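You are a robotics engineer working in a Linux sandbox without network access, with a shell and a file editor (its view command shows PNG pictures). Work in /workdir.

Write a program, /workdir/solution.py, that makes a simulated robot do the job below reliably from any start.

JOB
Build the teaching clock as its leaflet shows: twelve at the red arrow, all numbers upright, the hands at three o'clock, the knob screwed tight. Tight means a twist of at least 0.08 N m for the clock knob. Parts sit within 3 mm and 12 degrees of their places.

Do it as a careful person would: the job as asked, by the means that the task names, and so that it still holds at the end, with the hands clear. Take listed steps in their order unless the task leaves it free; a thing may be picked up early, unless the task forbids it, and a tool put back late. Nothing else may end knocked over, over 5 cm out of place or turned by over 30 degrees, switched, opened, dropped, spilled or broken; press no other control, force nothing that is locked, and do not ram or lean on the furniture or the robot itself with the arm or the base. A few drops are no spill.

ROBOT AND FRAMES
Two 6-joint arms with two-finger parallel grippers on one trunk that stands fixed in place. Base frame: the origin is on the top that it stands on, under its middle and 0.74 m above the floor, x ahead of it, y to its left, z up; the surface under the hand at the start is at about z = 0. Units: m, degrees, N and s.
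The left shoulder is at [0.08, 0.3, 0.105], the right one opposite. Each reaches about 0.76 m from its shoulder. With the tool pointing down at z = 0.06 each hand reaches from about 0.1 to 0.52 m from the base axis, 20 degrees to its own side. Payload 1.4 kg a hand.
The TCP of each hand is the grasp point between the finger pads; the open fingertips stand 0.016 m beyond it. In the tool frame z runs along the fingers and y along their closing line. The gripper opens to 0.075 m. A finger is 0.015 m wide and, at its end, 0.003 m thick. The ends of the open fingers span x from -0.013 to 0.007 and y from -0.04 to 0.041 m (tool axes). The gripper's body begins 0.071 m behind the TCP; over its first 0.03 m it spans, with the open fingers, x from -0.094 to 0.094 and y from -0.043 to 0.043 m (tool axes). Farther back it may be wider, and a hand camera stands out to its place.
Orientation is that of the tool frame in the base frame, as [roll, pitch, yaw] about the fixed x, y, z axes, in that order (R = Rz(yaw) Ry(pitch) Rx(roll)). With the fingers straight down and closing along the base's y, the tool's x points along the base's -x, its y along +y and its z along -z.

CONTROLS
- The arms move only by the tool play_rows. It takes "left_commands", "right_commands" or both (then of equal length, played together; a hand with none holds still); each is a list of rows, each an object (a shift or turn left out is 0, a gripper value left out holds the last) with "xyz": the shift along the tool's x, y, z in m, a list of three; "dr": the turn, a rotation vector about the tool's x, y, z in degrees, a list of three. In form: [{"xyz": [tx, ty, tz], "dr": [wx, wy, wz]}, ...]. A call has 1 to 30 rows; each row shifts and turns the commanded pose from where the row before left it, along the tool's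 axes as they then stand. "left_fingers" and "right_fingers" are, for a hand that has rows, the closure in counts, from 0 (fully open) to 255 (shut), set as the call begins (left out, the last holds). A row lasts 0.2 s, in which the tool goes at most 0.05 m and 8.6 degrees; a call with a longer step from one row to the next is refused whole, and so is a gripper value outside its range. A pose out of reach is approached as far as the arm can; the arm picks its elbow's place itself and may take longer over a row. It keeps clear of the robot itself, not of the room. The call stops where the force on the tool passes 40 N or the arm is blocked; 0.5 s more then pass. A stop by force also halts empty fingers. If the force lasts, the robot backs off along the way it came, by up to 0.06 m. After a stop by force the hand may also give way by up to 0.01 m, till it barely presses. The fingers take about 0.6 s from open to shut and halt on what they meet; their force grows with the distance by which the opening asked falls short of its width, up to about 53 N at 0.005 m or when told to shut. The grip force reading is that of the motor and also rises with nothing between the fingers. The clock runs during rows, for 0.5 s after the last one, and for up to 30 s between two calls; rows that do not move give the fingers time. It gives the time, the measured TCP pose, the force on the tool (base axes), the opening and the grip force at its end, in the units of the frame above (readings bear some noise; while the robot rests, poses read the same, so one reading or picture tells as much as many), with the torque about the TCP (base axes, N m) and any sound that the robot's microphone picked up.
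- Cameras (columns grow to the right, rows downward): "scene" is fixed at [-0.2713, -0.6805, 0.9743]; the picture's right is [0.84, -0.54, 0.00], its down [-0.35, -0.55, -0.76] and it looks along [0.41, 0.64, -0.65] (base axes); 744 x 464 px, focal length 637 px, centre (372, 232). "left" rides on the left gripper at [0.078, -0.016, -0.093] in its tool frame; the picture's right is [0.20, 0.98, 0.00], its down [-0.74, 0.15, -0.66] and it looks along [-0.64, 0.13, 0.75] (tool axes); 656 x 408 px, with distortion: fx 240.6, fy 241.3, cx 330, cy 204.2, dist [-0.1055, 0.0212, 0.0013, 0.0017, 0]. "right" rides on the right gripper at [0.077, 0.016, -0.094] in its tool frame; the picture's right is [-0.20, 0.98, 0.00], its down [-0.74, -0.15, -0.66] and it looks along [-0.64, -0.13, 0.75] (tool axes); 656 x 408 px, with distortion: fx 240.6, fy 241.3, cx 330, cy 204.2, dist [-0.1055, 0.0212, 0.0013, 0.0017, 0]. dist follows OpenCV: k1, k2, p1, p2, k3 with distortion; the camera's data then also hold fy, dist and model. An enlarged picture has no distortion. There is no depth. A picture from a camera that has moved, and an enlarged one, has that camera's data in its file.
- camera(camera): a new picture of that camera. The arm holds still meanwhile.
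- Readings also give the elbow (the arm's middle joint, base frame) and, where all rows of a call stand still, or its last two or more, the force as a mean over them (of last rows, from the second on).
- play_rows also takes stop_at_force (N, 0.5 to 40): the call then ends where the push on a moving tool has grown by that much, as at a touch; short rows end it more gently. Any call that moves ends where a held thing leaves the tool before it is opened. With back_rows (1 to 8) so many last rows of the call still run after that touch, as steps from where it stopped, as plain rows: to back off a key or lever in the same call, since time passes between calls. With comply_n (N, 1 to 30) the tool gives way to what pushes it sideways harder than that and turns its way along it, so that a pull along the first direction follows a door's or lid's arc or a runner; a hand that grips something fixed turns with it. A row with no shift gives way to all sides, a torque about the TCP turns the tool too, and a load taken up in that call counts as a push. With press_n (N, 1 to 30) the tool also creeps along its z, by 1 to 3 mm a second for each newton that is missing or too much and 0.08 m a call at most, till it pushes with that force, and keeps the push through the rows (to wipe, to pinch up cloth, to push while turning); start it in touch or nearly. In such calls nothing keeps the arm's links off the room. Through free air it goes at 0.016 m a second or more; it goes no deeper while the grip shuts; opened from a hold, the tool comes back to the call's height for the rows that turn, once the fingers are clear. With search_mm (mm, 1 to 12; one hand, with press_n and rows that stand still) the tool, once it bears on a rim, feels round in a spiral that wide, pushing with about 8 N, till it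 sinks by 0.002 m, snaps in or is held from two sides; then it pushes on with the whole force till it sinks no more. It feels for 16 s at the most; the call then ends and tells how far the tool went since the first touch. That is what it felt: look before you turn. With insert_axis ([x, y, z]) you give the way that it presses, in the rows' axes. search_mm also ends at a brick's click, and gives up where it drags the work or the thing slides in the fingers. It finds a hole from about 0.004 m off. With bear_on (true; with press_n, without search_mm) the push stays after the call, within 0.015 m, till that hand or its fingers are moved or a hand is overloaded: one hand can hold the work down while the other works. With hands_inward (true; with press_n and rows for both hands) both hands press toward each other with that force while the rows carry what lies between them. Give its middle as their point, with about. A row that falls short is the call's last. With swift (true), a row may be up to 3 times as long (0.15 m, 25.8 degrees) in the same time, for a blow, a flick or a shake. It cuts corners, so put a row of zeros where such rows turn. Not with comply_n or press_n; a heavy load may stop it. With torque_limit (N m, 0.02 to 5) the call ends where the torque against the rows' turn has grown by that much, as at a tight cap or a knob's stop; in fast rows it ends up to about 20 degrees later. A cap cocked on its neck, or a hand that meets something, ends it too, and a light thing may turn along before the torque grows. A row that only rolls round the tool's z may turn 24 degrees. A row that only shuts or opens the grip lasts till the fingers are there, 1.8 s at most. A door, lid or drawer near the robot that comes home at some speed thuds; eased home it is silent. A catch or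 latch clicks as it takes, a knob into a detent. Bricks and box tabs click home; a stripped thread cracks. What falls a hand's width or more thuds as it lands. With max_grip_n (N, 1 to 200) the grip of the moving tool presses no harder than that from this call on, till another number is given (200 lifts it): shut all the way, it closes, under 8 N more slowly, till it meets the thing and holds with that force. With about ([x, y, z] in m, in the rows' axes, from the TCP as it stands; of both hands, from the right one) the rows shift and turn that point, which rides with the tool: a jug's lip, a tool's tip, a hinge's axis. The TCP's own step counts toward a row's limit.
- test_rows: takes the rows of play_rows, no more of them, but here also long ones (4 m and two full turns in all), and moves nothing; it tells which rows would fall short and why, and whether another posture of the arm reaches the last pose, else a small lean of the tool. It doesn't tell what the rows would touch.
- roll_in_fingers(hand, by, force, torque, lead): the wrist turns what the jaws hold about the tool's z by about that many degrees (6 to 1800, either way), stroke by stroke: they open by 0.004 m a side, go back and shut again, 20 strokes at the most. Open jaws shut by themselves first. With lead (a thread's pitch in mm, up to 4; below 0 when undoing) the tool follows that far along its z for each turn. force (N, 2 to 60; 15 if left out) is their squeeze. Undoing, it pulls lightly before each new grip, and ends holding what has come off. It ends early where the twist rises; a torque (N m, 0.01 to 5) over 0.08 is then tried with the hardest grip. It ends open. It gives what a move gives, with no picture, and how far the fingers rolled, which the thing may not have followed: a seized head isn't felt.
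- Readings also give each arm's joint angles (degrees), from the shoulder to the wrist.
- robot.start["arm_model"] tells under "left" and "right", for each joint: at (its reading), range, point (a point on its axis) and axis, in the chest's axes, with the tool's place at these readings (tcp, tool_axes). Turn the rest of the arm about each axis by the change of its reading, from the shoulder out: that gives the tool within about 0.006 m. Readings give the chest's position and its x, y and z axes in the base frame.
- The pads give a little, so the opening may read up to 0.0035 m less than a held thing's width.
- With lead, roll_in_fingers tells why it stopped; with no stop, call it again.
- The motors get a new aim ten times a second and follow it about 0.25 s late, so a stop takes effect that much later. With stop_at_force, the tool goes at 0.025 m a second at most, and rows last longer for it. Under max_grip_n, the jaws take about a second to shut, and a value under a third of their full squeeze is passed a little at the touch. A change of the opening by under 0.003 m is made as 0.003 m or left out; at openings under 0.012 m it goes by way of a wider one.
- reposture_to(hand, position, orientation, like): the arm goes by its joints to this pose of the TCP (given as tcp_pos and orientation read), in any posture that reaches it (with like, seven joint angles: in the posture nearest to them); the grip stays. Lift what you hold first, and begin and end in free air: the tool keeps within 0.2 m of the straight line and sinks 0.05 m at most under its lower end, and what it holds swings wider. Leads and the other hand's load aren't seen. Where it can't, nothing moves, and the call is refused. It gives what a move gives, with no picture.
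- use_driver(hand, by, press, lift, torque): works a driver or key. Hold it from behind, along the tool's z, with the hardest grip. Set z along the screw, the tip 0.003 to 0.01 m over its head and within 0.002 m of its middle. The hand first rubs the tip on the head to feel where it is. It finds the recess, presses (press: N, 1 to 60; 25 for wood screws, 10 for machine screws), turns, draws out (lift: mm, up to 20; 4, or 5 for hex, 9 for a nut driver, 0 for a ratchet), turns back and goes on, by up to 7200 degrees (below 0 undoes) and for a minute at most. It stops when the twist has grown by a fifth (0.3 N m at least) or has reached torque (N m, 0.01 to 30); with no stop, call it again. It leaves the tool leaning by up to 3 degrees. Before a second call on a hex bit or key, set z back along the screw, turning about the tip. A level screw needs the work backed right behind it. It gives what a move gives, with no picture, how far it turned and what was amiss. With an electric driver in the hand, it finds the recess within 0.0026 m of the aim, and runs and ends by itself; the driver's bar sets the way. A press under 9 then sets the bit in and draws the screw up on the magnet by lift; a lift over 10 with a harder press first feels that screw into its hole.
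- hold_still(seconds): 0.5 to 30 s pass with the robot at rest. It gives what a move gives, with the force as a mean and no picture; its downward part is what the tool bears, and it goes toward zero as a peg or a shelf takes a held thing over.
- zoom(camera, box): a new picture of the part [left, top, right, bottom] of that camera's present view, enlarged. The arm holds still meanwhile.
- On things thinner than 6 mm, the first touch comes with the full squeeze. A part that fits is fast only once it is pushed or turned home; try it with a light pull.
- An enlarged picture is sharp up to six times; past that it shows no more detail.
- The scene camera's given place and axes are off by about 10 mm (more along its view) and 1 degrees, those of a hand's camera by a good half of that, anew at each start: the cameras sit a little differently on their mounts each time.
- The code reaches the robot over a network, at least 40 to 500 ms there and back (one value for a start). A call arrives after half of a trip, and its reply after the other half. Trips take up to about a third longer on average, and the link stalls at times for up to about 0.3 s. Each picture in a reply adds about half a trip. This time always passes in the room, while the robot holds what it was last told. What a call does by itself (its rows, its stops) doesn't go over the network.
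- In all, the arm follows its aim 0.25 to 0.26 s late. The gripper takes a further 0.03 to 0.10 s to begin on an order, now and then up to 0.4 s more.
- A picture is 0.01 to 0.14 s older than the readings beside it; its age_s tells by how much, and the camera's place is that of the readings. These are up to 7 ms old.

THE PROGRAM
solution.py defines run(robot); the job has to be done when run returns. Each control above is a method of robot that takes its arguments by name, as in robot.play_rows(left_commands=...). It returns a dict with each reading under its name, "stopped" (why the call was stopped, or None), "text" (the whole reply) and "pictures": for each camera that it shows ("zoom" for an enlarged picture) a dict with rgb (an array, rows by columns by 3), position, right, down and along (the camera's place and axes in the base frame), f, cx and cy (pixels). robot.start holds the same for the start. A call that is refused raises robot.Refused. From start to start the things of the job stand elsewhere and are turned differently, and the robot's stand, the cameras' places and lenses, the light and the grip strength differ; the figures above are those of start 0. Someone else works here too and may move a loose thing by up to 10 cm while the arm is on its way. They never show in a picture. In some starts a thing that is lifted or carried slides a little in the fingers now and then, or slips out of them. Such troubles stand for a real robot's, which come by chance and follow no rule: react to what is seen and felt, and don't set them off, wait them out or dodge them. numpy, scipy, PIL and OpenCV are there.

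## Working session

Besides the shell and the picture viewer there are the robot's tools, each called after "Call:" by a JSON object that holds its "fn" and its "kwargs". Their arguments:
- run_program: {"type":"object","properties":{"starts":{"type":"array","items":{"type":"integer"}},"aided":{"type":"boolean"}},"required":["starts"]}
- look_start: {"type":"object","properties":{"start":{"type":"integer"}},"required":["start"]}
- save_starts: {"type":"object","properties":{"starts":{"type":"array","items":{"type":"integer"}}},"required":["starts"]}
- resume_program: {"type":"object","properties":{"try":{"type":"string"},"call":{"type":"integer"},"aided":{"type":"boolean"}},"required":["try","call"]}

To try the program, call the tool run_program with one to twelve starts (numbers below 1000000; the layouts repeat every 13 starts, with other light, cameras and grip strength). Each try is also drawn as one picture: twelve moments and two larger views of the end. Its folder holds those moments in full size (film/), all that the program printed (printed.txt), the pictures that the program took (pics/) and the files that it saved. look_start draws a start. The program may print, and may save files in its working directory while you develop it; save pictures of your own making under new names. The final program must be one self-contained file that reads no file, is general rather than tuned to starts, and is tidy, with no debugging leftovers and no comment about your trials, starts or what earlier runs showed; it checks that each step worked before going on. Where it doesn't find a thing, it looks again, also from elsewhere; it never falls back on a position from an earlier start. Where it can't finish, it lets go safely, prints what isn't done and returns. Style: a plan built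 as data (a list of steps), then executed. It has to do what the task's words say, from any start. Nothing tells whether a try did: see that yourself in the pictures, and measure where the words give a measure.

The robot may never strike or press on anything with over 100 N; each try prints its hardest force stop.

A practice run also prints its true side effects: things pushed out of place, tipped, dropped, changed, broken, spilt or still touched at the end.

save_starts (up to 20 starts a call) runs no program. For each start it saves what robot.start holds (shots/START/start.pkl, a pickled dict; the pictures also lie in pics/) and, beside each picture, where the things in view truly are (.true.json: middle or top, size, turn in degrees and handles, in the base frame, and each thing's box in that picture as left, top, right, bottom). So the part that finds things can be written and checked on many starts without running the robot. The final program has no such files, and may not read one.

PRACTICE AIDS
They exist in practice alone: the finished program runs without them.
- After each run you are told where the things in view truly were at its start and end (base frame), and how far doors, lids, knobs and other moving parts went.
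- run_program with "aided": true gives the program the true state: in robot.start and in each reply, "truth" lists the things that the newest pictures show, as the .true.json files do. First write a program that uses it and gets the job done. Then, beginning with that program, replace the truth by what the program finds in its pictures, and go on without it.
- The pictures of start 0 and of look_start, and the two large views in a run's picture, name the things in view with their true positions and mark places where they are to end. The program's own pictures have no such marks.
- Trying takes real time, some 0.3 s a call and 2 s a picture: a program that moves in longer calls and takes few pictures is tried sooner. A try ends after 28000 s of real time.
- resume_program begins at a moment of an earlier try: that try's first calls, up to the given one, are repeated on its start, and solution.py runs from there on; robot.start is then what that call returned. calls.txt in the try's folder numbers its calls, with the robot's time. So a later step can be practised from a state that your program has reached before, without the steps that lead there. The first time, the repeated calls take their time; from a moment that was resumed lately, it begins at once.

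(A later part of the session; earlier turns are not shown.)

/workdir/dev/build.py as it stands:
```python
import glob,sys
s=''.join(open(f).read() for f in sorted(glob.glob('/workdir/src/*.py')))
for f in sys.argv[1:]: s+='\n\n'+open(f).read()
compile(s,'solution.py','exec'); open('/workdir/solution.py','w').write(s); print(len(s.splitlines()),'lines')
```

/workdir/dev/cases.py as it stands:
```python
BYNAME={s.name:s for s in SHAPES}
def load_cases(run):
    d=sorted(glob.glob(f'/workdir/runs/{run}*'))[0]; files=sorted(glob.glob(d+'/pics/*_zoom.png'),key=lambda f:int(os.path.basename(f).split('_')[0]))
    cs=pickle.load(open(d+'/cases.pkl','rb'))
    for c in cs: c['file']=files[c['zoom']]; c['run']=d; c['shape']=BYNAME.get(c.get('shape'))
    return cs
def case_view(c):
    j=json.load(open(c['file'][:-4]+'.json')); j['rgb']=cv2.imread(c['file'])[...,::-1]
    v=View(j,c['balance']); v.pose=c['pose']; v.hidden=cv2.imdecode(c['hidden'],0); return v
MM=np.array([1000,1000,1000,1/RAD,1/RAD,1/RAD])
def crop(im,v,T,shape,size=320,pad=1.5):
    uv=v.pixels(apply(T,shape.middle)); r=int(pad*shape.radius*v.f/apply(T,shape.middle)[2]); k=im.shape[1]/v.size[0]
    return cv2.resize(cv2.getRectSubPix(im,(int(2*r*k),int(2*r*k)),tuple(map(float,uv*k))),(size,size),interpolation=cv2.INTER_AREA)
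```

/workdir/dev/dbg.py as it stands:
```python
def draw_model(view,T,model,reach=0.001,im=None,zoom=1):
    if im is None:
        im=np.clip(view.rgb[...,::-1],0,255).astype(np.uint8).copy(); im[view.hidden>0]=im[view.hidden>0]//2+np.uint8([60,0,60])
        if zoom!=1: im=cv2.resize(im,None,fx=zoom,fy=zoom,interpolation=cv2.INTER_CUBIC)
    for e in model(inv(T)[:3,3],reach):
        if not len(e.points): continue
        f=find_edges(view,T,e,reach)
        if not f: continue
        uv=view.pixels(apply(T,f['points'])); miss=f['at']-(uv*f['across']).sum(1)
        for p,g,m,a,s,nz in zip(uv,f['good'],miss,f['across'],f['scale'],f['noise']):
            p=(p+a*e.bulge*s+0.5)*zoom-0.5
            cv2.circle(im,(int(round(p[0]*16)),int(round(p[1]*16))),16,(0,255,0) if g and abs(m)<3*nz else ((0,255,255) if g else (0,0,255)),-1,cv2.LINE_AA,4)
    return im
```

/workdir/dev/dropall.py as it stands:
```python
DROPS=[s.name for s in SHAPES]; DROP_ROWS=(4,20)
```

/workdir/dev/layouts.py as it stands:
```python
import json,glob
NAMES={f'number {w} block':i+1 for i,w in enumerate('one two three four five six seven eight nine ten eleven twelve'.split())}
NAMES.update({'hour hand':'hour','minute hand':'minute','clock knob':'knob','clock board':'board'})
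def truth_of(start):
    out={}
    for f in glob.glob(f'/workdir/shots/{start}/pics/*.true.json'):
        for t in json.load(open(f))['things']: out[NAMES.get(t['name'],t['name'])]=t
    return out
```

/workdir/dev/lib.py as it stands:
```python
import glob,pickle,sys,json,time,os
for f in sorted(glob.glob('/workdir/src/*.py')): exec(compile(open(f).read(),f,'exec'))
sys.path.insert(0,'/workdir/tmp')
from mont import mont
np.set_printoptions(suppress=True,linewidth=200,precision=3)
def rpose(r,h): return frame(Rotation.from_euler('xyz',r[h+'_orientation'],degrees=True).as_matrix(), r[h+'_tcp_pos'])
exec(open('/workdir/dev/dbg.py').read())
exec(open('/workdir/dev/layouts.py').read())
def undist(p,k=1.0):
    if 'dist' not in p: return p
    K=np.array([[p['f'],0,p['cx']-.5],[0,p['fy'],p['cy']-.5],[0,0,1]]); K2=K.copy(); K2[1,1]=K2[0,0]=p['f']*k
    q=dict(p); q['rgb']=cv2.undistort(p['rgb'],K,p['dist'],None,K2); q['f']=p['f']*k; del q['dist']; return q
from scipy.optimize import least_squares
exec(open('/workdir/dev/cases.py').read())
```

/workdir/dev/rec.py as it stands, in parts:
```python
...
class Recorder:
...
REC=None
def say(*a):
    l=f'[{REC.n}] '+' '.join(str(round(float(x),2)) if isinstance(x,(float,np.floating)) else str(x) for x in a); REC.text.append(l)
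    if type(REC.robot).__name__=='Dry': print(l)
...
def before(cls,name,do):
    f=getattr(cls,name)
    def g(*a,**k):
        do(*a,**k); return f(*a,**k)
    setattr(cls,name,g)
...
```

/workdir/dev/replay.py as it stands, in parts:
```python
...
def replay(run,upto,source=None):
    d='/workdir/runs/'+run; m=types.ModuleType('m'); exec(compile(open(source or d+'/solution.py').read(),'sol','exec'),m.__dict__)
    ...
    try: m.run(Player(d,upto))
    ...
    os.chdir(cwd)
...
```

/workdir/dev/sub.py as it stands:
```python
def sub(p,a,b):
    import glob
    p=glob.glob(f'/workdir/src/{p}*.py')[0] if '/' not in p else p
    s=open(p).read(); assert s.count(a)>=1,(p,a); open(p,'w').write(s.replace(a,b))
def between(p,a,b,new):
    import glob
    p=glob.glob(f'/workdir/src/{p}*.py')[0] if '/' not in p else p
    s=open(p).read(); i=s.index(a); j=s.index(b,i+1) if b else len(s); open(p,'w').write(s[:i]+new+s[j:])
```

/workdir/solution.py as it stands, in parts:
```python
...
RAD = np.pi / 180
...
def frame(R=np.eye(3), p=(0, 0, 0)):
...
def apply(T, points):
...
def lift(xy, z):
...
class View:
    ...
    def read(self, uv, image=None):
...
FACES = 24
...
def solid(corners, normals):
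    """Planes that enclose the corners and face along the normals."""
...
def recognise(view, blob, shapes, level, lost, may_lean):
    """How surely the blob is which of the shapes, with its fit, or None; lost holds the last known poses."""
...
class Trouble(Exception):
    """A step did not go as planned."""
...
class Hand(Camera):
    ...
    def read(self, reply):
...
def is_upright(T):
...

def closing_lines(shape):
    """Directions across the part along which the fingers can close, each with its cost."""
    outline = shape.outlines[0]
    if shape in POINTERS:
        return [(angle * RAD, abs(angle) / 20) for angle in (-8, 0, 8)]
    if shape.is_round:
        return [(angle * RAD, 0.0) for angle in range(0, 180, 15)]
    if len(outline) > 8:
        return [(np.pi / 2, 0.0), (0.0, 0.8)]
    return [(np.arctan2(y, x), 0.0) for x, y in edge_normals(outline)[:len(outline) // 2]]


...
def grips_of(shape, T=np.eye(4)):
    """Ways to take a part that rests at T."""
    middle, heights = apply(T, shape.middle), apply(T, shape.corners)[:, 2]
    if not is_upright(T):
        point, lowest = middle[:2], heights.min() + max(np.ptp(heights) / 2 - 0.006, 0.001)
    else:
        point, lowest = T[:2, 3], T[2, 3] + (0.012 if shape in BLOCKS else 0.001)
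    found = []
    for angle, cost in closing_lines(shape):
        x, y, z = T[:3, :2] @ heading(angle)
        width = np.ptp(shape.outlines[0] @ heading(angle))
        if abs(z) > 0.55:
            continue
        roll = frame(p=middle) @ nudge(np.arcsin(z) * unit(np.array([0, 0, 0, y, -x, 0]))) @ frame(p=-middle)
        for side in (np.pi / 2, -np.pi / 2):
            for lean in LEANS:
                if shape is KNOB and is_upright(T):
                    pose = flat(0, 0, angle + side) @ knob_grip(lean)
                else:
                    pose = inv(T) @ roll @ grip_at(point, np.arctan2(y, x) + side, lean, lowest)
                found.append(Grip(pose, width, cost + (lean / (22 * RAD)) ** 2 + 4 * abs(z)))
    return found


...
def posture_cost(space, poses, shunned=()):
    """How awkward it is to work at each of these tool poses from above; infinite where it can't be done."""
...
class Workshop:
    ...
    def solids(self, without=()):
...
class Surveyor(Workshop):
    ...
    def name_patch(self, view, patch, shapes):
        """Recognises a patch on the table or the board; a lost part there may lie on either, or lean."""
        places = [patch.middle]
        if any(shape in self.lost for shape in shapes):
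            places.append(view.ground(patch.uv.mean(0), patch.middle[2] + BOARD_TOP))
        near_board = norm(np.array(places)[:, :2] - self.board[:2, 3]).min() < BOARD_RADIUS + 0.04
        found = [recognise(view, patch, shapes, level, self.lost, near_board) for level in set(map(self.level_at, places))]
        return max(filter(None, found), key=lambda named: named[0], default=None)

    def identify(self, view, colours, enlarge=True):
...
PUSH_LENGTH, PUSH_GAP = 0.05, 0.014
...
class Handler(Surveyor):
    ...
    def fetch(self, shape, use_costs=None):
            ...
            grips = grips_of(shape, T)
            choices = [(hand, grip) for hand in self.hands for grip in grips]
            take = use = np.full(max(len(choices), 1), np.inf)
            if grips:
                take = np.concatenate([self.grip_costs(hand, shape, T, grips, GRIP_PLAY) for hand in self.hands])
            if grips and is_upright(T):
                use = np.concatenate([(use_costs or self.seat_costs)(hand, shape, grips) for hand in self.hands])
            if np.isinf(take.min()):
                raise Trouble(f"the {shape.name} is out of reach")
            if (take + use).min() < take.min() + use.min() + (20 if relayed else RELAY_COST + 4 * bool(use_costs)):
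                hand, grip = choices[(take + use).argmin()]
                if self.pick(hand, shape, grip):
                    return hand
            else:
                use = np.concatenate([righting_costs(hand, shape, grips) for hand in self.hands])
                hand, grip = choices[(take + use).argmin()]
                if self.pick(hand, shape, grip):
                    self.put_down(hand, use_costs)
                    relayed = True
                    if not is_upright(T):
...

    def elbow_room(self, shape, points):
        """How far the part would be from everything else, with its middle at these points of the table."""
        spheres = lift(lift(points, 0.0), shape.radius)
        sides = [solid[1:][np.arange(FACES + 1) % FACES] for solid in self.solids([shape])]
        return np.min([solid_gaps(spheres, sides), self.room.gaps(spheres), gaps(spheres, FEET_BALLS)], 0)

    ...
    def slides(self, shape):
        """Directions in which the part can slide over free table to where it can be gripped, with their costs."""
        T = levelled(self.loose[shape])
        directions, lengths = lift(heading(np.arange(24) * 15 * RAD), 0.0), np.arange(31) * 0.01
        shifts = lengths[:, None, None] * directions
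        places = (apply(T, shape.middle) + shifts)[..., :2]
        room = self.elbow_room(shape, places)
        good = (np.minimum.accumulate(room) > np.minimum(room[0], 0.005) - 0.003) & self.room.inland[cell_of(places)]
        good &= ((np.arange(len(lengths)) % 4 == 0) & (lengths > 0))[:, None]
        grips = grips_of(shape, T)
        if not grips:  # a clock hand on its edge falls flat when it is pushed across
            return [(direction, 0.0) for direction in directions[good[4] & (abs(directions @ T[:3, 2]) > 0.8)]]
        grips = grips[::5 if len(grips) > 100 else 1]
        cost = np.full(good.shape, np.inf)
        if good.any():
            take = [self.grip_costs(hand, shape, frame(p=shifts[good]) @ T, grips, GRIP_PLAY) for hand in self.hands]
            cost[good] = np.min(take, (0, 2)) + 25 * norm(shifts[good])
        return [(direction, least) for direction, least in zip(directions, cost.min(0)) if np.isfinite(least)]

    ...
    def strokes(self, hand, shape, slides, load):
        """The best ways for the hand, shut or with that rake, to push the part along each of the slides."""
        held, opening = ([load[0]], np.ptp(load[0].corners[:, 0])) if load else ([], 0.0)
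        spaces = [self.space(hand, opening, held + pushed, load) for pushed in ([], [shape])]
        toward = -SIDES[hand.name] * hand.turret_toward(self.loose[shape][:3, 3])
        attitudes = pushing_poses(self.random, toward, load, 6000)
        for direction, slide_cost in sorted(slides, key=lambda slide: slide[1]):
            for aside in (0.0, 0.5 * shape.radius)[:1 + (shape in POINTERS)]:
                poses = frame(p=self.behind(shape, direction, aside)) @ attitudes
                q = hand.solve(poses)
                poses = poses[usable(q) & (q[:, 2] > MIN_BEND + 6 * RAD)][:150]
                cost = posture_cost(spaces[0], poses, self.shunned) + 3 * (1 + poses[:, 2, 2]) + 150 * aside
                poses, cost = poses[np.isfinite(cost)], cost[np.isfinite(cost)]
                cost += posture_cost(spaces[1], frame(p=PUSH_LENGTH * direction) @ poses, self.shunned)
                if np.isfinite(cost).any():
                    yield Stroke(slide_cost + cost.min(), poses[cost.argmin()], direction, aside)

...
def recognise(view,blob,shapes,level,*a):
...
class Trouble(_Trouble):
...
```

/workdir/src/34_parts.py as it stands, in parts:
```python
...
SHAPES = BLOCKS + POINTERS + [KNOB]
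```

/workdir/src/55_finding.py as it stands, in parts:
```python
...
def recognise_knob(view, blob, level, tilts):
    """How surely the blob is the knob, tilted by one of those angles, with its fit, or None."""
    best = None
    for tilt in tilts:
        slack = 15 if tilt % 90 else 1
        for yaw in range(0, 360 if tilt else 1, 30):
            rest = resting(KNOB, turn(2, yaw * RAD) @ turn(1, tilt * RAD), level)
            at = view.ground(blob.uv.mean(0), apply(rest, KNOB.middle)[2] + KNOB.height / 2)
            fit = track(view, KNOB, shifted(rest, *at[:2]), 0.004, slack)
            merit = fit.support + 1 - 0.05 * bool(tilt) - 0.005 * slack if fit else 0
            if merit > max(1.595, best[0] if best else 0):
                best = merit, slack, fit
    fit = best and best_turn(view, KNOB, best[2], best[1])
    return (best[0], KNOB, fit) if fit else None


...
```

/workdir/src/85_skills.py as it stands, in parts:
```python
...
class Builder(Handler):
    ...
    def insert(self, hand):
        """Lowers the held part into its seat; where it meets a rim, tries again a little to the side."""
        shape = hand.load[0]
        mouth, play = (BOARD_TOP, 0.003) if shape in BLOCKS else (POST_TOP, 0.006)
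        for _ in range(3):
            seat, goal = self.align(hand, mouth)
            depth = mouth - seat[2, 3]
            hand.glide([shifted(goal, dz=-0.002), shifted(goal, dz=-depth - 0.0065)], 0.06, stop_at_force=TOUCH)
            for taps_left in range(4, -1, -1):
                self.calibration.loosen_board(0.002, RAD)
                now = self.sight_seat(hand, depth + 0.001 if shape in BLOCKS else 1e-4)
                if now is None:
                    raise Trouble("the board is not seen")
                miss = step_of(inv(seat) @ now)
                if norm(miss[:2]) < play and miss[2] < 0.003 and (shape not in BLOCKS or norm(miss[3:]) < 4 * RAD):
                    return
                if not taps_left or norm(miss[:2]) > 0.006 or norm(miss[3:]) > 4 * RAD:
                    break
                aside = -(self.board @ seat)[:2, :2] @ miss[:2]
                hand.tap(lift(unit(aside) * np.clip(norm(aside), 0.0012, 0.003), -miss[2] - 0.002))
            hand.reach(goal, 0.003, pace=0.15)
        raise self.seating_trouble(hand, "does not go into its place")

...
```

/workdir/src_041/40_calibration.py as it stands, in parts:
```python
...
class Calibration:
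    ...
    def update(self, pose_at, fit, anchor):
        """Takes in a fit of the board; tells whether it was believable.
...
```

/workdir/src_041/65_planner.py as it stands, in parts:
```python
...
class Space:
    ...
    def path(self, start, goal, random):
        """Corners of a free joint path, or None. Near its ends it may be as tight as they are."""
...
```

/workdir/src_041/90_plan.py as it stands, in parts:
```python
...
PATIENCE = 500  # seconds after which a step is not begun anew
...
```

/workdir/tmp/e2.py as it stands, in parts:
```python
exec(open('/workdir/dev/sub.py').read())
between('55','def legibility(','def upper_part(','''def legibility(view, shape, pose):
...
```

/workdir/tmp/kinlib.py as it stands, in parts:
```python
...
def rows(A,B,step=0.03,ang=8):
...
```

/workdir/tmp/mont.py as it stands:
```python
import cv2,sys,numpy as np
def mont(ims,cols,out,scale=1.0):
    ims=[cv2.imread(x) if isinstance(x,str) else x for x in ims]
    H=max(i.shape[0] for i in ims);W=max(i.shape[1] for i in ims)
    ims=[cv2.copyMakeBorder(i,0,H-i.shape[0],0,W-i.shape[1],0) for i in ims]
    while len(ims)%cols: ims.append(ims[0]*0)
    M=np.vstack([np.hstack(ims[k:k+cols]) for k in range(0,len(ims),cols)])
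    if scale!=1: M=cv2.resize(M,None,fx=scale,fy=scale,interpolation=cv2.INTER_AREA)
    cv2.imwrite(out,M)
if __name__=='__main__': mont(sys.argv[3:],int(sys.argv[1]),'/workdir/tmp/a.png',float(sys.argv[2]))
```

View /workdir/tmp/a.png

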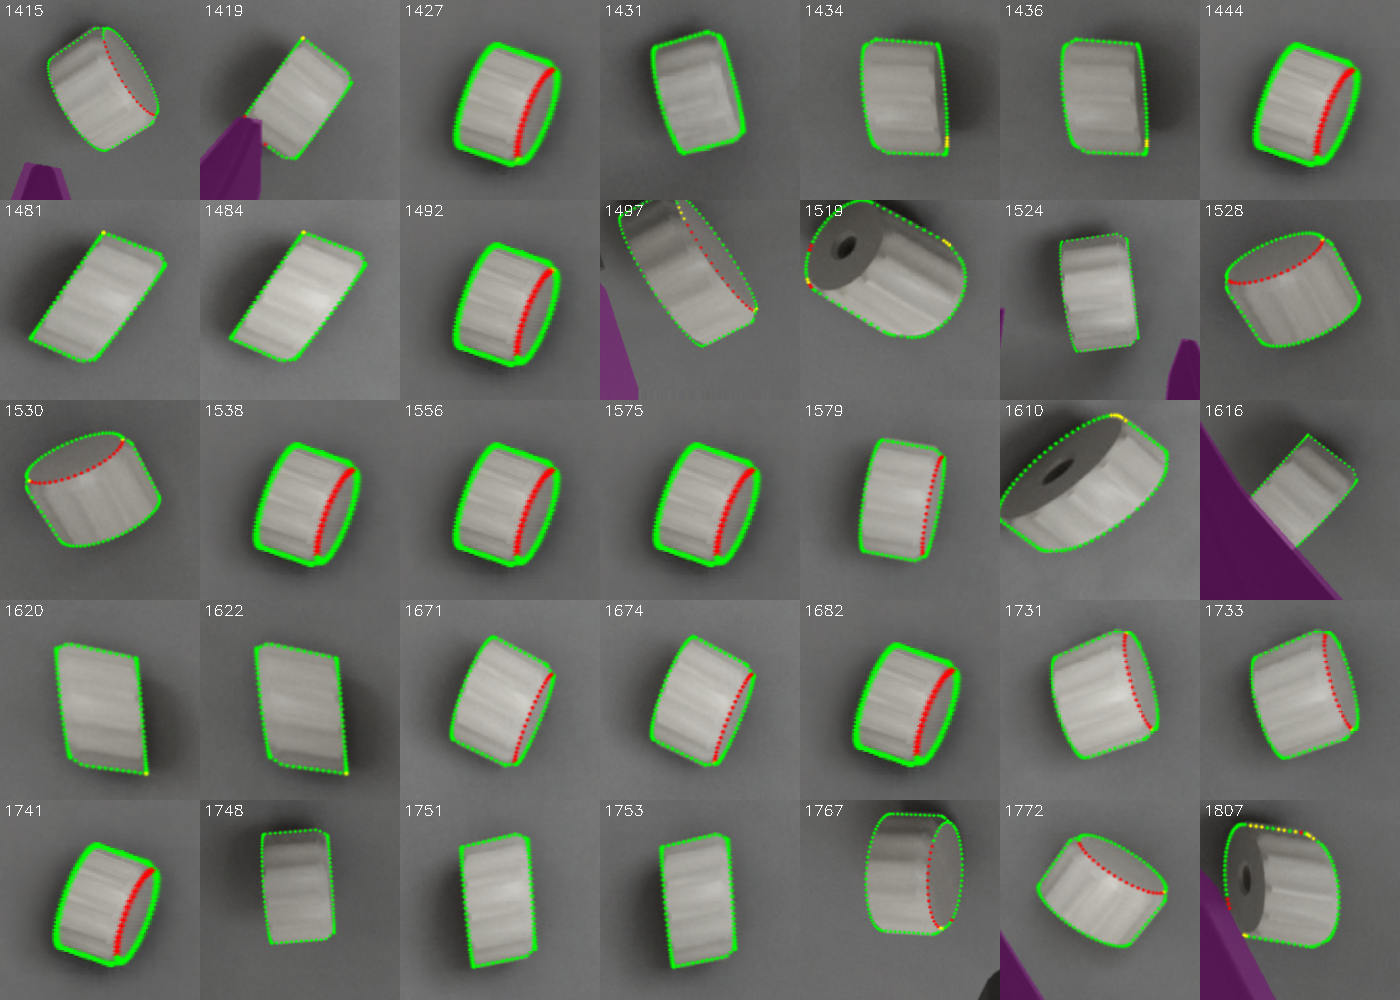

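```bash
cd /workdir; cat src/15_body.py src/50_room.py | grep -v "^$" | head -220
```

```text
# ---------------------------------------------------------------------------
# The robot's body as balls: x, y, z and radius
# ---------------------------------------------------------------------------
def balls(start, end, radius, count):
    return lift(np.linspace(start, end, count), radius)
LINK_BALLS = [
    np.array([(0.015, 0, 0, 0.055)]),
    np.vstack([balls((0, 0, 0.06), (0, 0, 0.19), 0.038, 4), (0, 0, 0.25, 0.055)]),
    np.vstack([(-0.04, 0, 0.02, 0.052), balls((-0.06, 0, 0.07), (-0.06, 0, 0.2), 0.036, 4),
               (-0.06, 0, 0.245, 0.045)]),
    np.array([(0, 0, 0, 0.042), (0.0, 0, 0.04, 0.04), (-0.05, 0, 0.074, 0.036)]),
    np.array([(0, 0, 0, 0.042), (0, 0, 0.045, 0.04)]),
]
CAMERA_BALLS = np.vstack([balls((0.025, 0, -0.108), (0.055, 0, -0.108), 0.012, 2),
                          balls((0.081, -0.016, -0.101), (0.081, 0.016, -0.101), 0.016, 2)])
PALM_BALLS = np.vstack([(-0.044, 0, -0.1, 0.03), balls((-0.074, -0.028, -0.08), (-0.074, 0.028, -0.08), 0.018, 3),
                        balls((-0.011, -0.028, -0.085), (-0.011, 0.028, -0.085), 0.016, 3)])
FINGER_BALLS = np.array([
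    (-0.084, 0.018, -0.064, 0.013), (-0.058, 0.008, -0.052, 0.012), (-0.031, 0.003, -0.055, 0.015),
    (-0.005, 0.012, -0.053, 0.016), (-0.039, 0.006, -0.03, 0.009), (-0.024, 0.002, -0.03, 0.01),
    (-0.004, 0.008, -0.03, 0.011), (-0.02, 0.002, -0.011, 0.007), (-0.003, 0.003, -0.013, 0.008),
    (-0.013, 0.002, -0.001, 0.005), (-0.002, 0.002, -0.001, 0.005), (0.0, 0.002, 0.007, 0.004),
    (-0.011, 0.002, 0.007, 0.0035), (-0.006, 0.0012, 0.0135, 0.0035), (0.0, 0.0012, 0.0135, 0.0035),
])
HAND_BULK = len(CAMERA_BALLS) + len(PALM_BALLS) + 2 * 4  # so many balls come before the slender ends of the fingers
MAST_BALLS = np.vstack([(0, 0, 0.01, 0.046), (0, 0, 0.055, 0.04),
                        balls((0, 0, 0.08), (-0.16, 0, 0.54), 0.024, 16),
                        balls((-0.16, 0, 0.54), (-0.16, 0, 0.66), 0.03, 4),
                        balls((-0.12, -0.025, 0.66), (-0.12, 0.025, 0.66), 0.045, 2)])
def foot_balls(side):
    x, y, _ = mount_of(side)
    return np.vstack([(x, y, 0.03, 0.05), balls((x, y - 0.075, -0.02), (x, y + 0.075, -0.02), 0.042, 5)])
def guard_balls(side):
    """The room that the robot, going by its readings, keeps free round a foot."""
    x, y, _ = mount_of(side)
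    return np.vstack([(x, y, 0.03, 0.05), balls((x + 0.003, y - 0.068, 0.04), (x + 0.003, y + 0.068, 0.04), 0.043, 7)])
GUARD_BALLS = np.vstack([guard_balls(side) for side in SIDES] + [MAST_BALLS[:8] + (0, 0, 0, 0.004)])
FEET_BALLS = np.vstack([foot_balls(side) for side in SIDES] + [MAST_BALLS[:1]])
def hand_balls(opening):
    finger = FINGER_BALLS + (0, opening / 2, 0, 0)
    return np.vstack([CAMERA_BALLS, PALM_BALLS, np.hstack([finger, finger * (1, -1, 1, 1)]).reshape(-1, 4)])
def placed(T, local):
    """Balls carried by frames T, which may be many."""
    centres = local[..., :3] @ np.swapaxes(T[..., :3, :3], -1, -2) + T[..., None, :3, 3]
    return lift(centres, local[..., 3])
def gaps(these, those):
    """For each of these balls, the distance to the nearest of those."""
    square = (these[..., :3] ** 2).sum(-1)[..., None] + (those[..., :3] ** 2).sum(-1)[..., None, :] \
        - 2 * these[..., :3] @ np.swapaxes(those[..., :3], -1, -2)
    return (np.sqrt(np.maximum(square, 0)) - those[..., None, :, 3]).min(-1) - these[..., 3]
# ---------------------------------------------------------------------------
# What the arms have to keep clear of
# ---------------------------------------------------------------------------
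FACES = 24
MAP_CELL, MAP_SPAN = 0.01, np.array([(-0.4, -1.0), (1.1, 1.1)])
MAP = np.stack(np.meshgrid(*[np.arange(a, b, MAP_CELL) for a, b in MAP_SPAN.T], indexing="ij"), -1)
LOWEST, TALLEST = 0.04, 0.28  # of the things that the room's map holds, walls aside
LEAFLET_SLOPE = 2.0
def cell_of(points):
    cells = np.clip((points[..., :2] - MAP_SPAN[0]) / MAP_CELL + 0.5, 0, np.array(MAP.shape[:2]) - 1).astype(int)
    return cells[..., 0], cells[..., 1]
def solid(corners, normals):
    """Planes that enclose the corners and face along the normals."""
    normals = np.resize(normals, (FACES + 1, 3))
    return lift(normals, -(corners @ normals.T).max(0))
def standing_solid(corners):
    """The upright prism round these corners."""
    outline = corners[cv2.convexHull(np.float32(1e3 * corners[:, :2]), returnPoints=False)[:, 0], :2]
    normals = edge_normals(outline)
    longest = np.argsort(-norm(outline - np.roll(outline, -1, 0)))[:8]
    around = heading(np.arange(FACES - 8) * 2 * np.pi / (FACES - 8))
    return solid(corners, np.vstack([(0, 0, 1), lift(around, 0), lift(normals[longest], 0)]))
def board_solids(board):
    rim = lift(heading(np.arange(FACES) * 2 * np.pi / FACES), 0)
    return [solid(apply(board, prism(ellipse(radius, radius), 0, top)), np.vstack([(0, 0, 1), rim]))
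            for radius, top in ((BOARD_RADIUS, BOARD_TOP), (0.004, POST_TOP))]
def solid_gaps(spheres, solids):
    if not len(solids):
        return np.ones(spheres.shape[:-1])
    planes = np.vstack(solids)
    depth = spheres[..., :3] @ planes[:, :3].T + planes[:, 3]
    return depth.reshape(spheres.shape[:-1] + (len(solids), FACES + 1)).max(-1).min(-1) - spheres[..., 3]
def large_patches(mask, share):
    labels, _ = ndimage.label(cv2.morphologyEx(np.uint8(mask), cv2.MORPH_OPEN, np.ones((3, 3), np.uint8)))
    sizes = np.bincount(labels.ravel())
    sizes[0] = 0
    return (sizes > share * mask.size)[labels]
def bare_table(view):
    """Where the picture shows the table, which is a colder grey than walls and paper."""
    smooth = cv2.GaussianBlur(view.rgb, (0, 0), 1.5)
    warm, green = np.moveaxis(tint(smooth) @ np.array([(0.857, -0.515), (0.515, 0.857)]), -1, 0)
    dull = (view.hidden == 0) & (abs(green) < 0.025) & (smooth.mean(-1) > 0.45 * TABLE_GREY)
    cold = warm[dull & (abs(warm) < 0.012)]
    usual = np.clip(np.median(cold), -0.006, 0.003) if cold.size else 0.0
    return dull & (warm < usual + 0.011) & (warm > usual - 0.025)
def open_ground(view, bare):
    """The bare table, with the small things that lie on it and, from afar, the floor."""
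    labels, _ = ndimage.label(~bare & (view.hidden == 0))
    ground = bare.copy()
    for index, window in enumerate(ndimage.find_objects(labels), 1):
        ends = np.array([(w.start, w.stop) for w in window[::-1]]).T
        if np.ptp(ends, axis=0).max() < 0.1 * view.scale(view.ground(ends.mean(0), 0)):
            ground[window] |= labels[window] == index
    if view.pose[2, 3] > 0.7:
        floor = large_patches(likeness(tint(view.rgb), "orange") + woodness(view.rgb) > 0.8, 0.03)
        ground |= cv2.dilate(np.uint8(floor), np.ones((9, 9), np.uint8)) > view.hidden
        return large_patches(ground, 0.005)
    return large_patches(ground, 0.06)
class Room:
    """How high things can stand at most: no higher than the lowest ray that passed on to open ground."""
    def __init__(self, bodies):
        """bodies are balls within which the room is known to be free."""
        self.views = deque(maxlen=40)
        self.focus = None  # the place of the board, which the leaflet faces
        from_feet = (norm(MAP[..., None, :] - FEET_BALLS[:, :2]) - FEET_BALLS[:, 3]).min(-1)
        under = norm(MAP[..., None, :] - bodies[:, :2]) < bodies[:, 3]
        self.cleared = from_feet < 0.01
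        self.known = self.cleared | under.any(-1)
        self.ceiling = np.where(under, bodies[:, 2] - bodies[:, 3], TALLEST).min(-1).clip(LOWEST, TALLEST)
        self.ceiling[from_feet < 0.07] = 2 * LOWEST
        self.redraw()
    def redraw(self):
        self.seen, self.height, self.table = self.known.copy(), self.ceiling.copy(), np.zeros(MAP.shape[:2], bool)
        self.distance = None
        for view in self.views:
            view.camera.place(view)
            self.carve(view)
    def take(self, view):
        view.bare = bare_table(view)
        view.inset = cv2.distanceTransform(np.uint8(open_ground(view, view.bare)), cv2.DIST_L2, 3)
        self.views.append(view)
        self.carve(view)
    def carve(self, view):
        def is_open(z):
            local = apply(inv(view.pose), lift(MAP, z))
            uv = view.pixels(local)
            wide = view.read(uv, view.inset) > view.camera.doubt * view.f
            return wide & view.inside(uv) & (local[..., 2] > 0.03) & (view.rays(uv)[..., 2] < -0.25)
        seen = is_open(0.0)
        self.seen |= seen
        self.table |= seen & (view.read(view.project(lift(MAP, 0.0)), np.uint8(view.bare)) > 0)
        self.height[seen] = 0.0
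        for z in np.arange(LOWEST, TALLEST, 0.02):
            self.height[is_open(z) & (self.height > z)] = z
        self.distance = None
    def clear(self, point, radius):
        """Notes that nothing tall stands near that point."""
        near = norm(MAP - point[:2]) < radius
        if (near & ~self.cleared & (self.height > LOWEST)).any():
            self.distance = None
        self.cleared |= near
    @property
    def indoors(self):
        """The walls lie outside the hull of all ground that is known."""
        cells = np.argwhere(self.seen | self.cleared)[:, ::-1].astype(np.int32)
        return cv2.fillConvexPoly(np.zeros(MAP.shape[:2], np.uint8), cv2.convexHull(cells), 1) > 0
    @property
    def inland(self):
        """The table, but for its edges and the surroundings of large things."""
        return ndimage.distance_transform_edt(ndimage.binary_closing(self.table, iterations=3)) > 0.05 / MAP_CELL
    def leaning(self, tops):
        """The heights if all tall things round the board lean back from it as the leaflet does."""
        if self.focus is None:
            return tops
        x, y = np.moveaxis(self.focus - MAP, -1, 0)
        limit = np.full(tops.shape, TALLEST)
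        for inward in [heading(np.arctan2(y, x) + aside * RAD) for aside in (-30, 0, 30)]:
            for depth in np.arange(12, 0, -1) * MAP_CELL:
                near = (tops[cell_of(MAP + depth * inward)] == 0) & (limit > LEAFLET_SLOPE * depth)
                limit[near] = LEAFLET_SLOPE * depth
        return np.where((tops > TALLEST / 2) & (np.hypot(x, y) < 0.5), np.minimum(tops, limit), tops)
    def gaps(self, spheres, leaning=False):
        if self.distance is None:
            tops, levels = self.height * (self.height > LOWEST) * ~self.cleared, np.arange(0, 0.4, MAP_CELL) + 0.001
            self.distance = [ndimage.distance_transform_edt(levels > np.where(self.indoors, heights, np.inf)[..., None])
                             for heights in (tops, self.leaning(tops))]
        cells = np.moveaxis(spheres[..., :3] - (*MAP_SPAN[0], 0), -1, 0) / MAP_CELL
        distance = MAP_CELL * ndimage.map_coordinates(self.distance[leaning], cells, order=1, mode="nearest")
        return distance - spheres[..., 3]
```

```bash
cd /workdir; cat > tmp/e3.py <<'E'
exec(open('/workdir/dev/sub.py').read())
sub('55',"merit = fit.support + 1 - 0.05 * bool(tilt) - 0.005 * slack if fit else 0\n            if merit > max(1.595, best[0] if best else 0):",
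 "merit = fit.support + 1 - 0.1 * bool(tilt) - 0.05 * (slack > 1) if fit else 0\n            if merit > (best[0] if best else 1.6):")
sub('85','''    def elbow_room(self, shape, points):
        """How far the part would be from everything else, with its middle at these points of the table."""
        spheres = lift(lift(points, 0.0), shape.radius)
        sides = [solid[1:][np.arange(FACES + 1) % FACES] for solid in self.solids([shape])]
''','''    def elbow_room(self, shape, points, level=0.0):
        """How far the part would be from everything that rises above that level, with its middle at these points."""
        spheres = lift(lift(points, 0.0), shape.radius)
        sides = [solid[1:][np.arange(FACES + 1) % FACES] for solid in self.solids([shape]) if -solid[0, 3] > level]
''')
sub('85','room = self.elbow_room(shape, places)','room = self.elbow_room(shape, places, apply(T, shape.corners)[:, 2].min() + 0.005)')
sub('85','''                cost += posture_cost(spaces[1], frame(p=PUSH_LENGTH * direction) @ poses, self.shunned)
''','''                way = frame(p=np.linspace(0.25, 1, 4)[:, None, None] * PUSH_LENGTH * direction)
                cost += posture_cost(spaces[1], way @ poses, self.shunned).max(0)
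''')
sub('85','''                raise Trouble(f"the {shape.name} is out of reach")
''','''                raise Trouble(f"the {shape.name} is out of reach")
            if is_upright(T) and np.isinf(use.min()):
                raise Trouble(f"there is no room to seat the {shape.name}")
''')
sub('70','''def closing_lines(shape):
    """Directions across the part along which the fingers can close, each with its cost."""''','''def closing_lines(shape, tipped):
    """Directions across the part along which the fingers can close, each with its cost."""''')
sub('70','''        return [(np.pi / 2, 0.0), (0.0, 0.8)]
''','''        return [(np.pi / 2, 0.0), (0.0, 0.8)] + [(angle * RAD, 2.5) for angle in (30, 45, 60, -30, -45, -60) if tipped]
''')
sub('70','in closing_lines(shape):','in closing_lines(shape, not is_upright(T)):')
sub('82','''        found = [recognise(view, patch, shapes, level, self.lost, near_board) for level in set(map(self.level_at, places))]
''','''        found = [recognise(view, patch, shapes, level, self.lost, near_board)
                 for level in set(map(self.level_at, places))]
''')
E
python tmp/e3.py; python dev/build.py; awk 'length>120' solution.py; grep -n "STEP\|TROUBLE\|DROPPED" runs/041_start67/trace.txt | tail -22; ls runs/038_start54; grep -n "STEP" runs/038_start54/trace.txt | tail -8
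```

```text
3018 lines
665:[583] DROPPED block 9 [378.5 258.5 120.8]
667:[583] TROUBLE the left arm does not get there: dropped
701:[608] STEP put the block 10 in its place clock 948.6 cpu 68.72
725:[626] STEP put the block 11 in its place clock 972.5 cpu 69.73
749:[644] STEP put the block 12 in its place clock 993.4 cpu 70.5
762:[658] DROPPED block 12 [439.8 187.6  70.8]
764:[658] TROUBLE the left arm was stopped: dropped
854:[733] STEP check the blocks clock 1149.5 cpu 96.25
874:[737] STEP bring the minute hand within reach clock 1155.1 cpu 98.33
875:[737] STEP bring the knob within reach clock 1155.1 cpu 98.36
876:[737] STEP put the hour hand in its place clock 1155.1 cpu 98.43
901:[763] DROPPED hour hand [382.1 208.  196.7]
903:[763] TROUBLE the left arm does not get there: dropped
959:[807] STEP put the minute hand in its place clock 1269.4 cpu 105.67
971:[823] DROPPED minute hand [114.4 -65.   85. ]
973:[823] TROUBLE the right arm does not get there: dropped
1002:[846] STEP put the knob in its place clock 1333.7 cpu 108.38
1012:[858] DROPPED knob [418.4 243.7 107.8]
1014:[858] TROUBLE the left arm does not get there: dropped
1042:[881] STEP screw the knob tight clock 1380.2 cpu 110.71
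1089:[947] STEP set the hands to three o'clock clock 1544.3 cpu 112.24
1094:[949] STEP take the hands clear clock 1551.2 cpu 112.75
calls.txt
cases.pkl
film
film.png
log.pkl
pics
printed.txt
room.pkl
solution.py
trace.txt
452:[339] STEP bring the minute hand within reach clock 478.6 cpu 34.39
453:[339] STEP bring the knob within reach clock 478.6 cpu 34.4
454:[339] STEP put the hour hand in its place clock 478.6 cpu 34.46
492:[371] STEP put the minute hand in its place clock 526.2 cpu 36.57
516:[390] STEP put the knob in its place clock 550.8 cpu 37.34
540:[408] STEP screw the knob tight clock 573.3 cpu 38.16
588:[475] STEP set the hands to three o'clock clock 734.5 cpu 39.31
619:[504] STEP take the hands clear clock 784.2 cpu 40.84
```

```bash
cd /workdir; cat > dev/state.py <<'E'
"""python dev/state.py RUN CALL: saves the builder's state at that call to tmp/state_RUN_CALL.pkl"""
import sys; sys.path.insert(0,'/workdir/dev')
from replay import *
run,upto=sys.argv[1],int(sys.argv[2])
m,b=replay(run,upto)
plain=lambda o,skip=():{k:v for k,v in vars(o).items() if k not in skip}
st=dict(start=b.robot.start,cal=plain(b.calibration),room=plain(b.room,('views','distance')),
  hands=[plain(h,('robot','calibration','load','reply')) for h in b.hands],scene=plain(b.scene,('robot','calibration')),
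  loose={s.name:T for s,T in b.loose.items()},seated=[s.name for s in b.seated],strangers=b.strangers)
pickle.dump(st,open(f'/workdir/tmp/state_{run}_{upto}.pkl','wb')); print(st['loose'].keys(),st['seated'],st['cal'].keys(),b.robot.n)
E
cat > dev/restore.py <<'E'
# ---- development only: goes on from a saved state
_make_plan=make_plan
def make_plan(b):
    st=pickle.load(open(STATE,'rb')); by={s.name:s for s in SHAPES}
    vars(b.calibration).update(st['cal']); vars(b.room).update(st['room']); b.room.distance=None
    vars(b.scene).update(st['scene']); now=REC.robot.start
    for h,d in zip(b.hands,st['hands']): vars(h).update(d); h.read(now)
    b.loose={by[k]:T for k,T in st['loose'].items()}; b.seated=[by[k] for k in st['seated']]; b.strangers=st['strangers']; b.board_known=True
    plan=_make_plan(b); k=[i for i,s in enumerate(plan) if FROM in s.title][0]; rest=plan[k:]; titles=[s.title for s in rest]
    return [s._replace(needs=tuple(t for t in s.needs if t in titles[:i])) for i,s in enumerate(rest)]
_rinit=Recorder.__init__
def _init(s,robot):
    _rinit(s,robot); s.start=pickle.load(open(STATE,'rb'))['start']
Recorder.__init__=_init
E
cat > dev/drop.py <<'E'
# ---- development only: lets go of parts in mid carry
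_getattr=Recorder.__getattr__
DROP=dict(left=None,done=[],rng=np.random.default_rng(int(time.time())))
def _arm(w,h,s,g):
    DROP['left']=None
    if DROP['done'].count(s.name)<DROPS.count(s.name) and is_upright(w.loose[s]): DROP['left']=int(DROP['rng'].integers(*DROP_ROWS))
before(Handler,'pick',_arm)
def _dropping(s,name):
    call=_getattr(s,name)
    if name!='play_rows': return call
    def play(**k):
        side='left' if 'left_commands' in k else 'right'; rows=k[side+'_commands']
        hand=[h for h in BUILDER.hands if h.name==side][0]
        if not hand.load or DROP['left'] is None or 'stop_at_force' in k or side+'_fingers' in k: return call(**k)
        if DROP['left']>=len(rows): DROP['left']-=len(rows); return call(**k)
        still=[{'xyz':[0,0,0],'dr':[0,0,0]}]; n=DROP['left']; DROP['left']=None; DROP['done'].append(hand.load[0].name)
        if n: call(**{side+'_commands':rows[:n]})
        call(**{side+'_commands':rows[n:n+1]+still*2,side+'_fingers':int(255*(1-(hand.opening+0.01)/0.075))})
        r=dict(call(**{side+'_commands':still*4,side+'_fingers':255})); r['stopped']='dropped'
        say('DROPPED',hand.load[0].name,np.array(r[side+'_tcp_pos'])*1000)
        hand.read(r); hand.aim=hand.reading
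        return r
    return play
Recorder.__getattr__=_dropping
E
python dev/state.py 038_start54 390; sed -n 516,542p runs/038_start54/trace.txt | cut -c1-170; sed -n 388,402p runs/038_start54/calls.txt | cut -c1-100
```

```text
dict_keys(['knob']) ['block 1', 'block 2', 'block 3', 'block 4', 'block 5', 'block 6', 'block 7', 'block 8', 'block 9', 'block 10', 'block 11', 'block 12', 'hour hand', 'minute hand'] dict_keys(['mean', 'spread', 'surprise', 'news']) 390
[390] STEP put the knob in its place clock 550.8 cpu 37.34
[390] PICK knob left width 27.0 cost 0.0
[391] follow left 4 q [-24.  32.  80.  66.  91.  61.] miss [-1.3 -0.5 -2.1]
[393] note knob n o   t r u t h
[394] glide left miss [-0.8 -0.3 -0. ] [-0.2 -0.1 -0.1] F [-0.1  0.6  1.3]
[395] note knob n o   t r u t h
[396] glide left miss [ 0.1 -0.1  1.5] [-0.3 -0.1 -0.2] F [-0.2  1.2  0.9]
[398] see_load sup 0.69 held [-0.9  0.2 23.5 -0.3 -0.  90.7] open 25.8
[399] glide left miss [ 0.4 -0.3 -1. ] [ 0.1 -0.  -0. ] F [ 4.8  2.4 -0.6]
[400] follow left 4 q [29. 28. 77. 72. 89.  6.] miss [ 1.4 -0.6 -0.5]
[401] see_load sup 0.64 held [-1.1  0.2 23.4 -0.3 -0.1 90.7] open 25.8
[401] see_board left sup 0.93 259 surprise 3.01 board [370.4 127.9 -42. ]
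[401] sight_seat [  1.3  -1.   23.8  -0.1   0.  -74.8] F [ 6.2 -3.6  0.9]
[402] glide left miss [ 1.3 -1.2  0.6] [0.  0.1 0.2] F [0.4 0.2 1. ]
[403] see_load sup 0.73 held [-1.2  0.2 23.4 -0.4  0.  90.7] open 25.8
[403] see_board left sup 0.91 259 surprise 2.49 board [370.6 128.1 -41.9]
[403] sight_seat [  1.6  -0.5  15.6   0.1   0.1 -74.8] F [0.4 0.2 1. ]
[404] glide left miss [ 0.3 -0.6  1.4] [0.2 0.1 0.1] F [ 5.5 -3.1  7.3]
[405] see_load sup 0.52 held [-1.   0.1 23.5 -0.3 -0.  90.7] open 25.8
[405] see_board left sup 0.92 246 surprise 0.29 board [371.5 128.2 -41.9]
[405] sight_seat [ -0.3  -0.1   3.2  -0.2   0.2 -74.8] F [ 5.5 -3.1  7.3]
[407] glide left miss [ 0.2 -0.1 -1.3] [-0.  0.  0.] F [-2.2  1.7 -2.6]
[408] see_board left sup 0.95 246 surprise 0.2 board [371.3 128.2 -41.9]
[408] see_seated knob [-0.   0.   3.3 -0.1 -0.1  0. ]
[408] STEP screw the knob tight clock 573.3 cpu 38.16
[408] plan_strokes left 0.0 -270.0 -430.0
[409] follow left 2 q [23. 21. 88. 68. 90. 74.] miss [-0.  -0.7 -1.6]
388 549.5 s play_rows
389 550.8 s play_rows
390 551.0 s zoom
391 554.2 s play_rows
392 555.7 s play_rows
393 555.9 s zoom
394 557.2 s play_rows
395 557.4 s zoom
396 558.8 s play_rows
397 560.5 s play_rows
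398 560.8 s zoom
399 562.2 s play_rows
400 566.4 s play_rows
401 566.6 s zoom
402 567.9 s play_rows
```

```bash
cd /workdir; cat > tmp/cfg.py <<'E'
STATE='/workdir/tmp/state_038_start54_390.pkl'; FROM='put the knob'; DROPS=['knob']*6; DROP_ROWS=(6,19); PATIENCE=1500
E
python dev/build.py dev/rec.py tmp/cfg.py dev/drop.py dev/restore.py
```

```text
3172 lines
```

Call:
{"fn": "resume_program", "kwargs": {"try": "038_start54", "call": 390, "aided": true}}

```text
start 54: the program ran to its end; ended at 575 s after 17 calls; force stops 0; side effects: none; picture: runs/042_start54/film.png
truly, at the start (base frame, m): clock board middle [0.375, 0.122, 0.025], turned -43.0 degrees; number two block middle [0.682, 0.292, 0.013], turned -35.0 degrees; number three block middle [0.139, -0.175, 0.013], turned -47.0 degrees; number four block middle [0.345, 0.35, 0.013], turned -9.0 degrees; number five block middle [0.183, -0.004, 0.013], turned 45.0 degrees; number six block middle [0.146, -0.051, 0.013], turned 158.0 degrees; number seven block middle [0.578, 0.229, 0.013], turned 27.0 degrees; number eight block middle [0.265, -0.05, 0.013], turned 81.0 degrees; number nine block middle [0.469, 0.355, 0.013], turned 163.0 degrees; number ten block middle [0.27, 0.31, 0.013], turned -11.0 degrees; number eleven block middle [0.437, 0.297, 0.013], turned -64.0 degrees; number twelve block middle [0.504, 0.464, 0.013], turned -112.0 degrees; hour hand middle [0.405, 0.487, 0.005], turned 150.0 degrees; minute hand middle [0.079, -0.08, 0.005], turned -131.0 degrees; clock knob middle [0.436, 0.419, 0.008], turned 113.0 degrees; teaching clock leaflet middle [0.54, -0.077, 0.133], turned -134.0 degrees
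truly, at the end (base frame, m): clock board middle [0.375, 0.122, 0.025], turned -43.0 degrees; number one block middle [0.465, 0.15, 0.022], turned -42.0 degrees; number two block middle [0.468, 0.101, 0.022], turned -42.0 degrees; number three block middle [0.444, 0.058, 0.022], turned -42.0 degrees; number four block middle [0.403, 0.031, 0.022], turned -43.0 degrees; number five block middle [0.354, 0.03, 0.022], turned -42.0 degrees; number seven block middle [0.284, 0.094, 0.022], turned -43.0 degrees; number eight block middle [0.283, 0.143, 0.022], turned -42.0 degrees; number nine block middle [0.305, 0.186, 0.022], turned -42.0 degrees; number ten block middle [0.346, 0.212, 0.022], turned -42.0 degrees; number eleven block middle [0.395, 0.215, 0.022], turned -43.0 degrees; number twelve block middle [0.438, 0.192, 0.022], turned -43.0 degrees; hour hand middle [0.387, 0.111, 0.024], turned -132.0 degrees; minute hand middle [0.393, 0.141, 0.032], turned -43.0 degrees; clock knob middle [0.405, 0.186, 0.032], turned -155.0 degrees; teaching clock leaflet middle [0.54, -0.077, 0.133], turned -134.0 degrees
^^^^^^^^^^^^^^^^^^^^^^^^^^^^^^^^^^^^^^^^^^^^^^^^
  File "solution.py", line 3057, in g
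    r=f(*a,**k)
  File "solution.py", line 2373, in identify
    best = self.name_patch(close, patch, free) if patch.shown > 0.6 else None
           ~~~~~~~~~~~~~~~^^^^^^^^^^^^^^^^^^^^
  File "solution.py", line 2351, in name_patch
    found = [recognise(view, patch, shapes, level, self.lost, near_board)
             ~~~~~~~~~^^^^^^^^^^^^^^^^^^^^^^^^^^^^^^^^^^^^^^^^^^^^^^^^^^^
  File "solution.py", line 3101, in recognise
    r=_recognise(view,blob,shapes,level,*a)
  File "solution.py", line 1490, in recognise
    return recognise_knob(view, blob, level, [0] + [90] * (KNOB in lost) + [30, 60] * (KNOB in lost and may_lean))
                                                                           ~~~~~~~~~^~~~~~~~~~~~~~~~~~~~~~~~~~~~~
TypeError: can't multiply sequence by non-int of type 'numpy.bool'

17 calls 6 pics 2 cpu; ['12:the left arm does not get there: dropped']
```

```bash
cd /workdir; cat runs/042_start54/trace.txt | cut -c1-200 | head -30; tail -3 runs/042_start54/calls.txt; ls runs/042_start54/pics | tail; python - <<'E'
import pickle
s,l=pickle.load(open('/workdir/runs/042_start54/log.pkl','rb'))
print([(n,len(k.get('left_commands',[]))) for n,k,r in l])
E
```

```text
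[0] STEP put the knob in its place clock 551.0 cpu 0.94
[0] PICK knob left width 27.0 cost 0.0 tilt 0 lean 0
[1] follow left 4 q [-24.  31.  80.  66.  90.  61.] miss [-1.4 -0.6 -2.1]
[3] note knob err [-7.   6.2  0.9] yaw -139 tilt 0 0 z 0.01
[4] glide left miss [-0.3 -0.3  0.6] [-0.2 -0.2 -0. ] F [1.2, 1.0, 2.7]
[5] note knob err [-6.7  5.3  0.5] yaw -132 tilt 0 0 z 0.01
[6] glide left miss [ 0.1 -0.   1.1] [-0.2 -0.2 -0. ] F [0.0, 0.4, 1.4]
[8] see_load sup 0.68 held [-1.5  0.2 22.7  0.1  0.2 90.9] open 25.8
[9] glide left miss [ 0.5 -0.9 -1.8] [ 0.1  0.2 -0.2] F [-0.3, 0.2, -2.1]
[12] DROPPED knob [375.  119.1 118.1]
[12] follow left 4 q [28. 27. 72. 78. 89.  7.] miss [ 2.2  2.8 29.6]
[12] TROUBLE the left arm does not get there: dropped
[14] follow left 2 q [ 36.  10. 100.  43. 105. -80.] miss [-0.3  1.2  0.2]
[15] look left
[17] Traceback (most recent call last):
  File "solution.py", line 3119, in run
    try: _run(REC)
         ~~~~^^^^^
  File "solution.py", line 3015, in run
    troubles[step.title] = f"could not {blocked[0]}" if blocked else attempt(builder, step)
                                                                     ~~~~~~~^^^^^^^^^^^^^^^
  File "solution.py", line 3113, in attempt
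    return _attempt(b,step)
  File "solution.py", line 3001, in attempt
    step.action(builder, *step.arguments)
    ~~~~~~~~~~~^^^^^^^^^^^^^^^^^^^^^^^^^^
  File "solution.py", line 2842, in seat
    hand = self.fetch(shape)
  File "solution.py", line 2537, in fetch
    self.bring_near(shape, [] if use_costs else POINTERS)
405 574.2 s zoom
406 574.7 s zoom
407 575.0 s zoom
440_zoom.json
440_zoom.png
444_zoom.json
444_zoom.png
451_zoom.json
451_zoom.png
452_zoom.json
452_zoom.png
453_zoom.json
453_zoom.png
[('play_rows', 10), ('play_rows', 4), ('zoom', 0), ('play_rows', 2), ('zoom', 0), ('play_rows', 3), ('play_rows', 4), ('zoom', 0), ('play_rows', 3), ('play_rows', 15), ('play_rows', 3), ('play_rows', 4), ('play_rows', 2), ('play_rows', 13), ('zoom', 0), ('zoom', 0), ('zoom', 0)]
```

```bash
cd /workdir; python - <<'E'
exec(open('/workdir/dev/lib.py').read())
mont([cv2.imread(f'/workdir/runs/042_start54/pics/{n}_zoom.png') for n in (451,452,453)],2,'/workdir/tmp/a.png')
E
```

```text
(no output)
```

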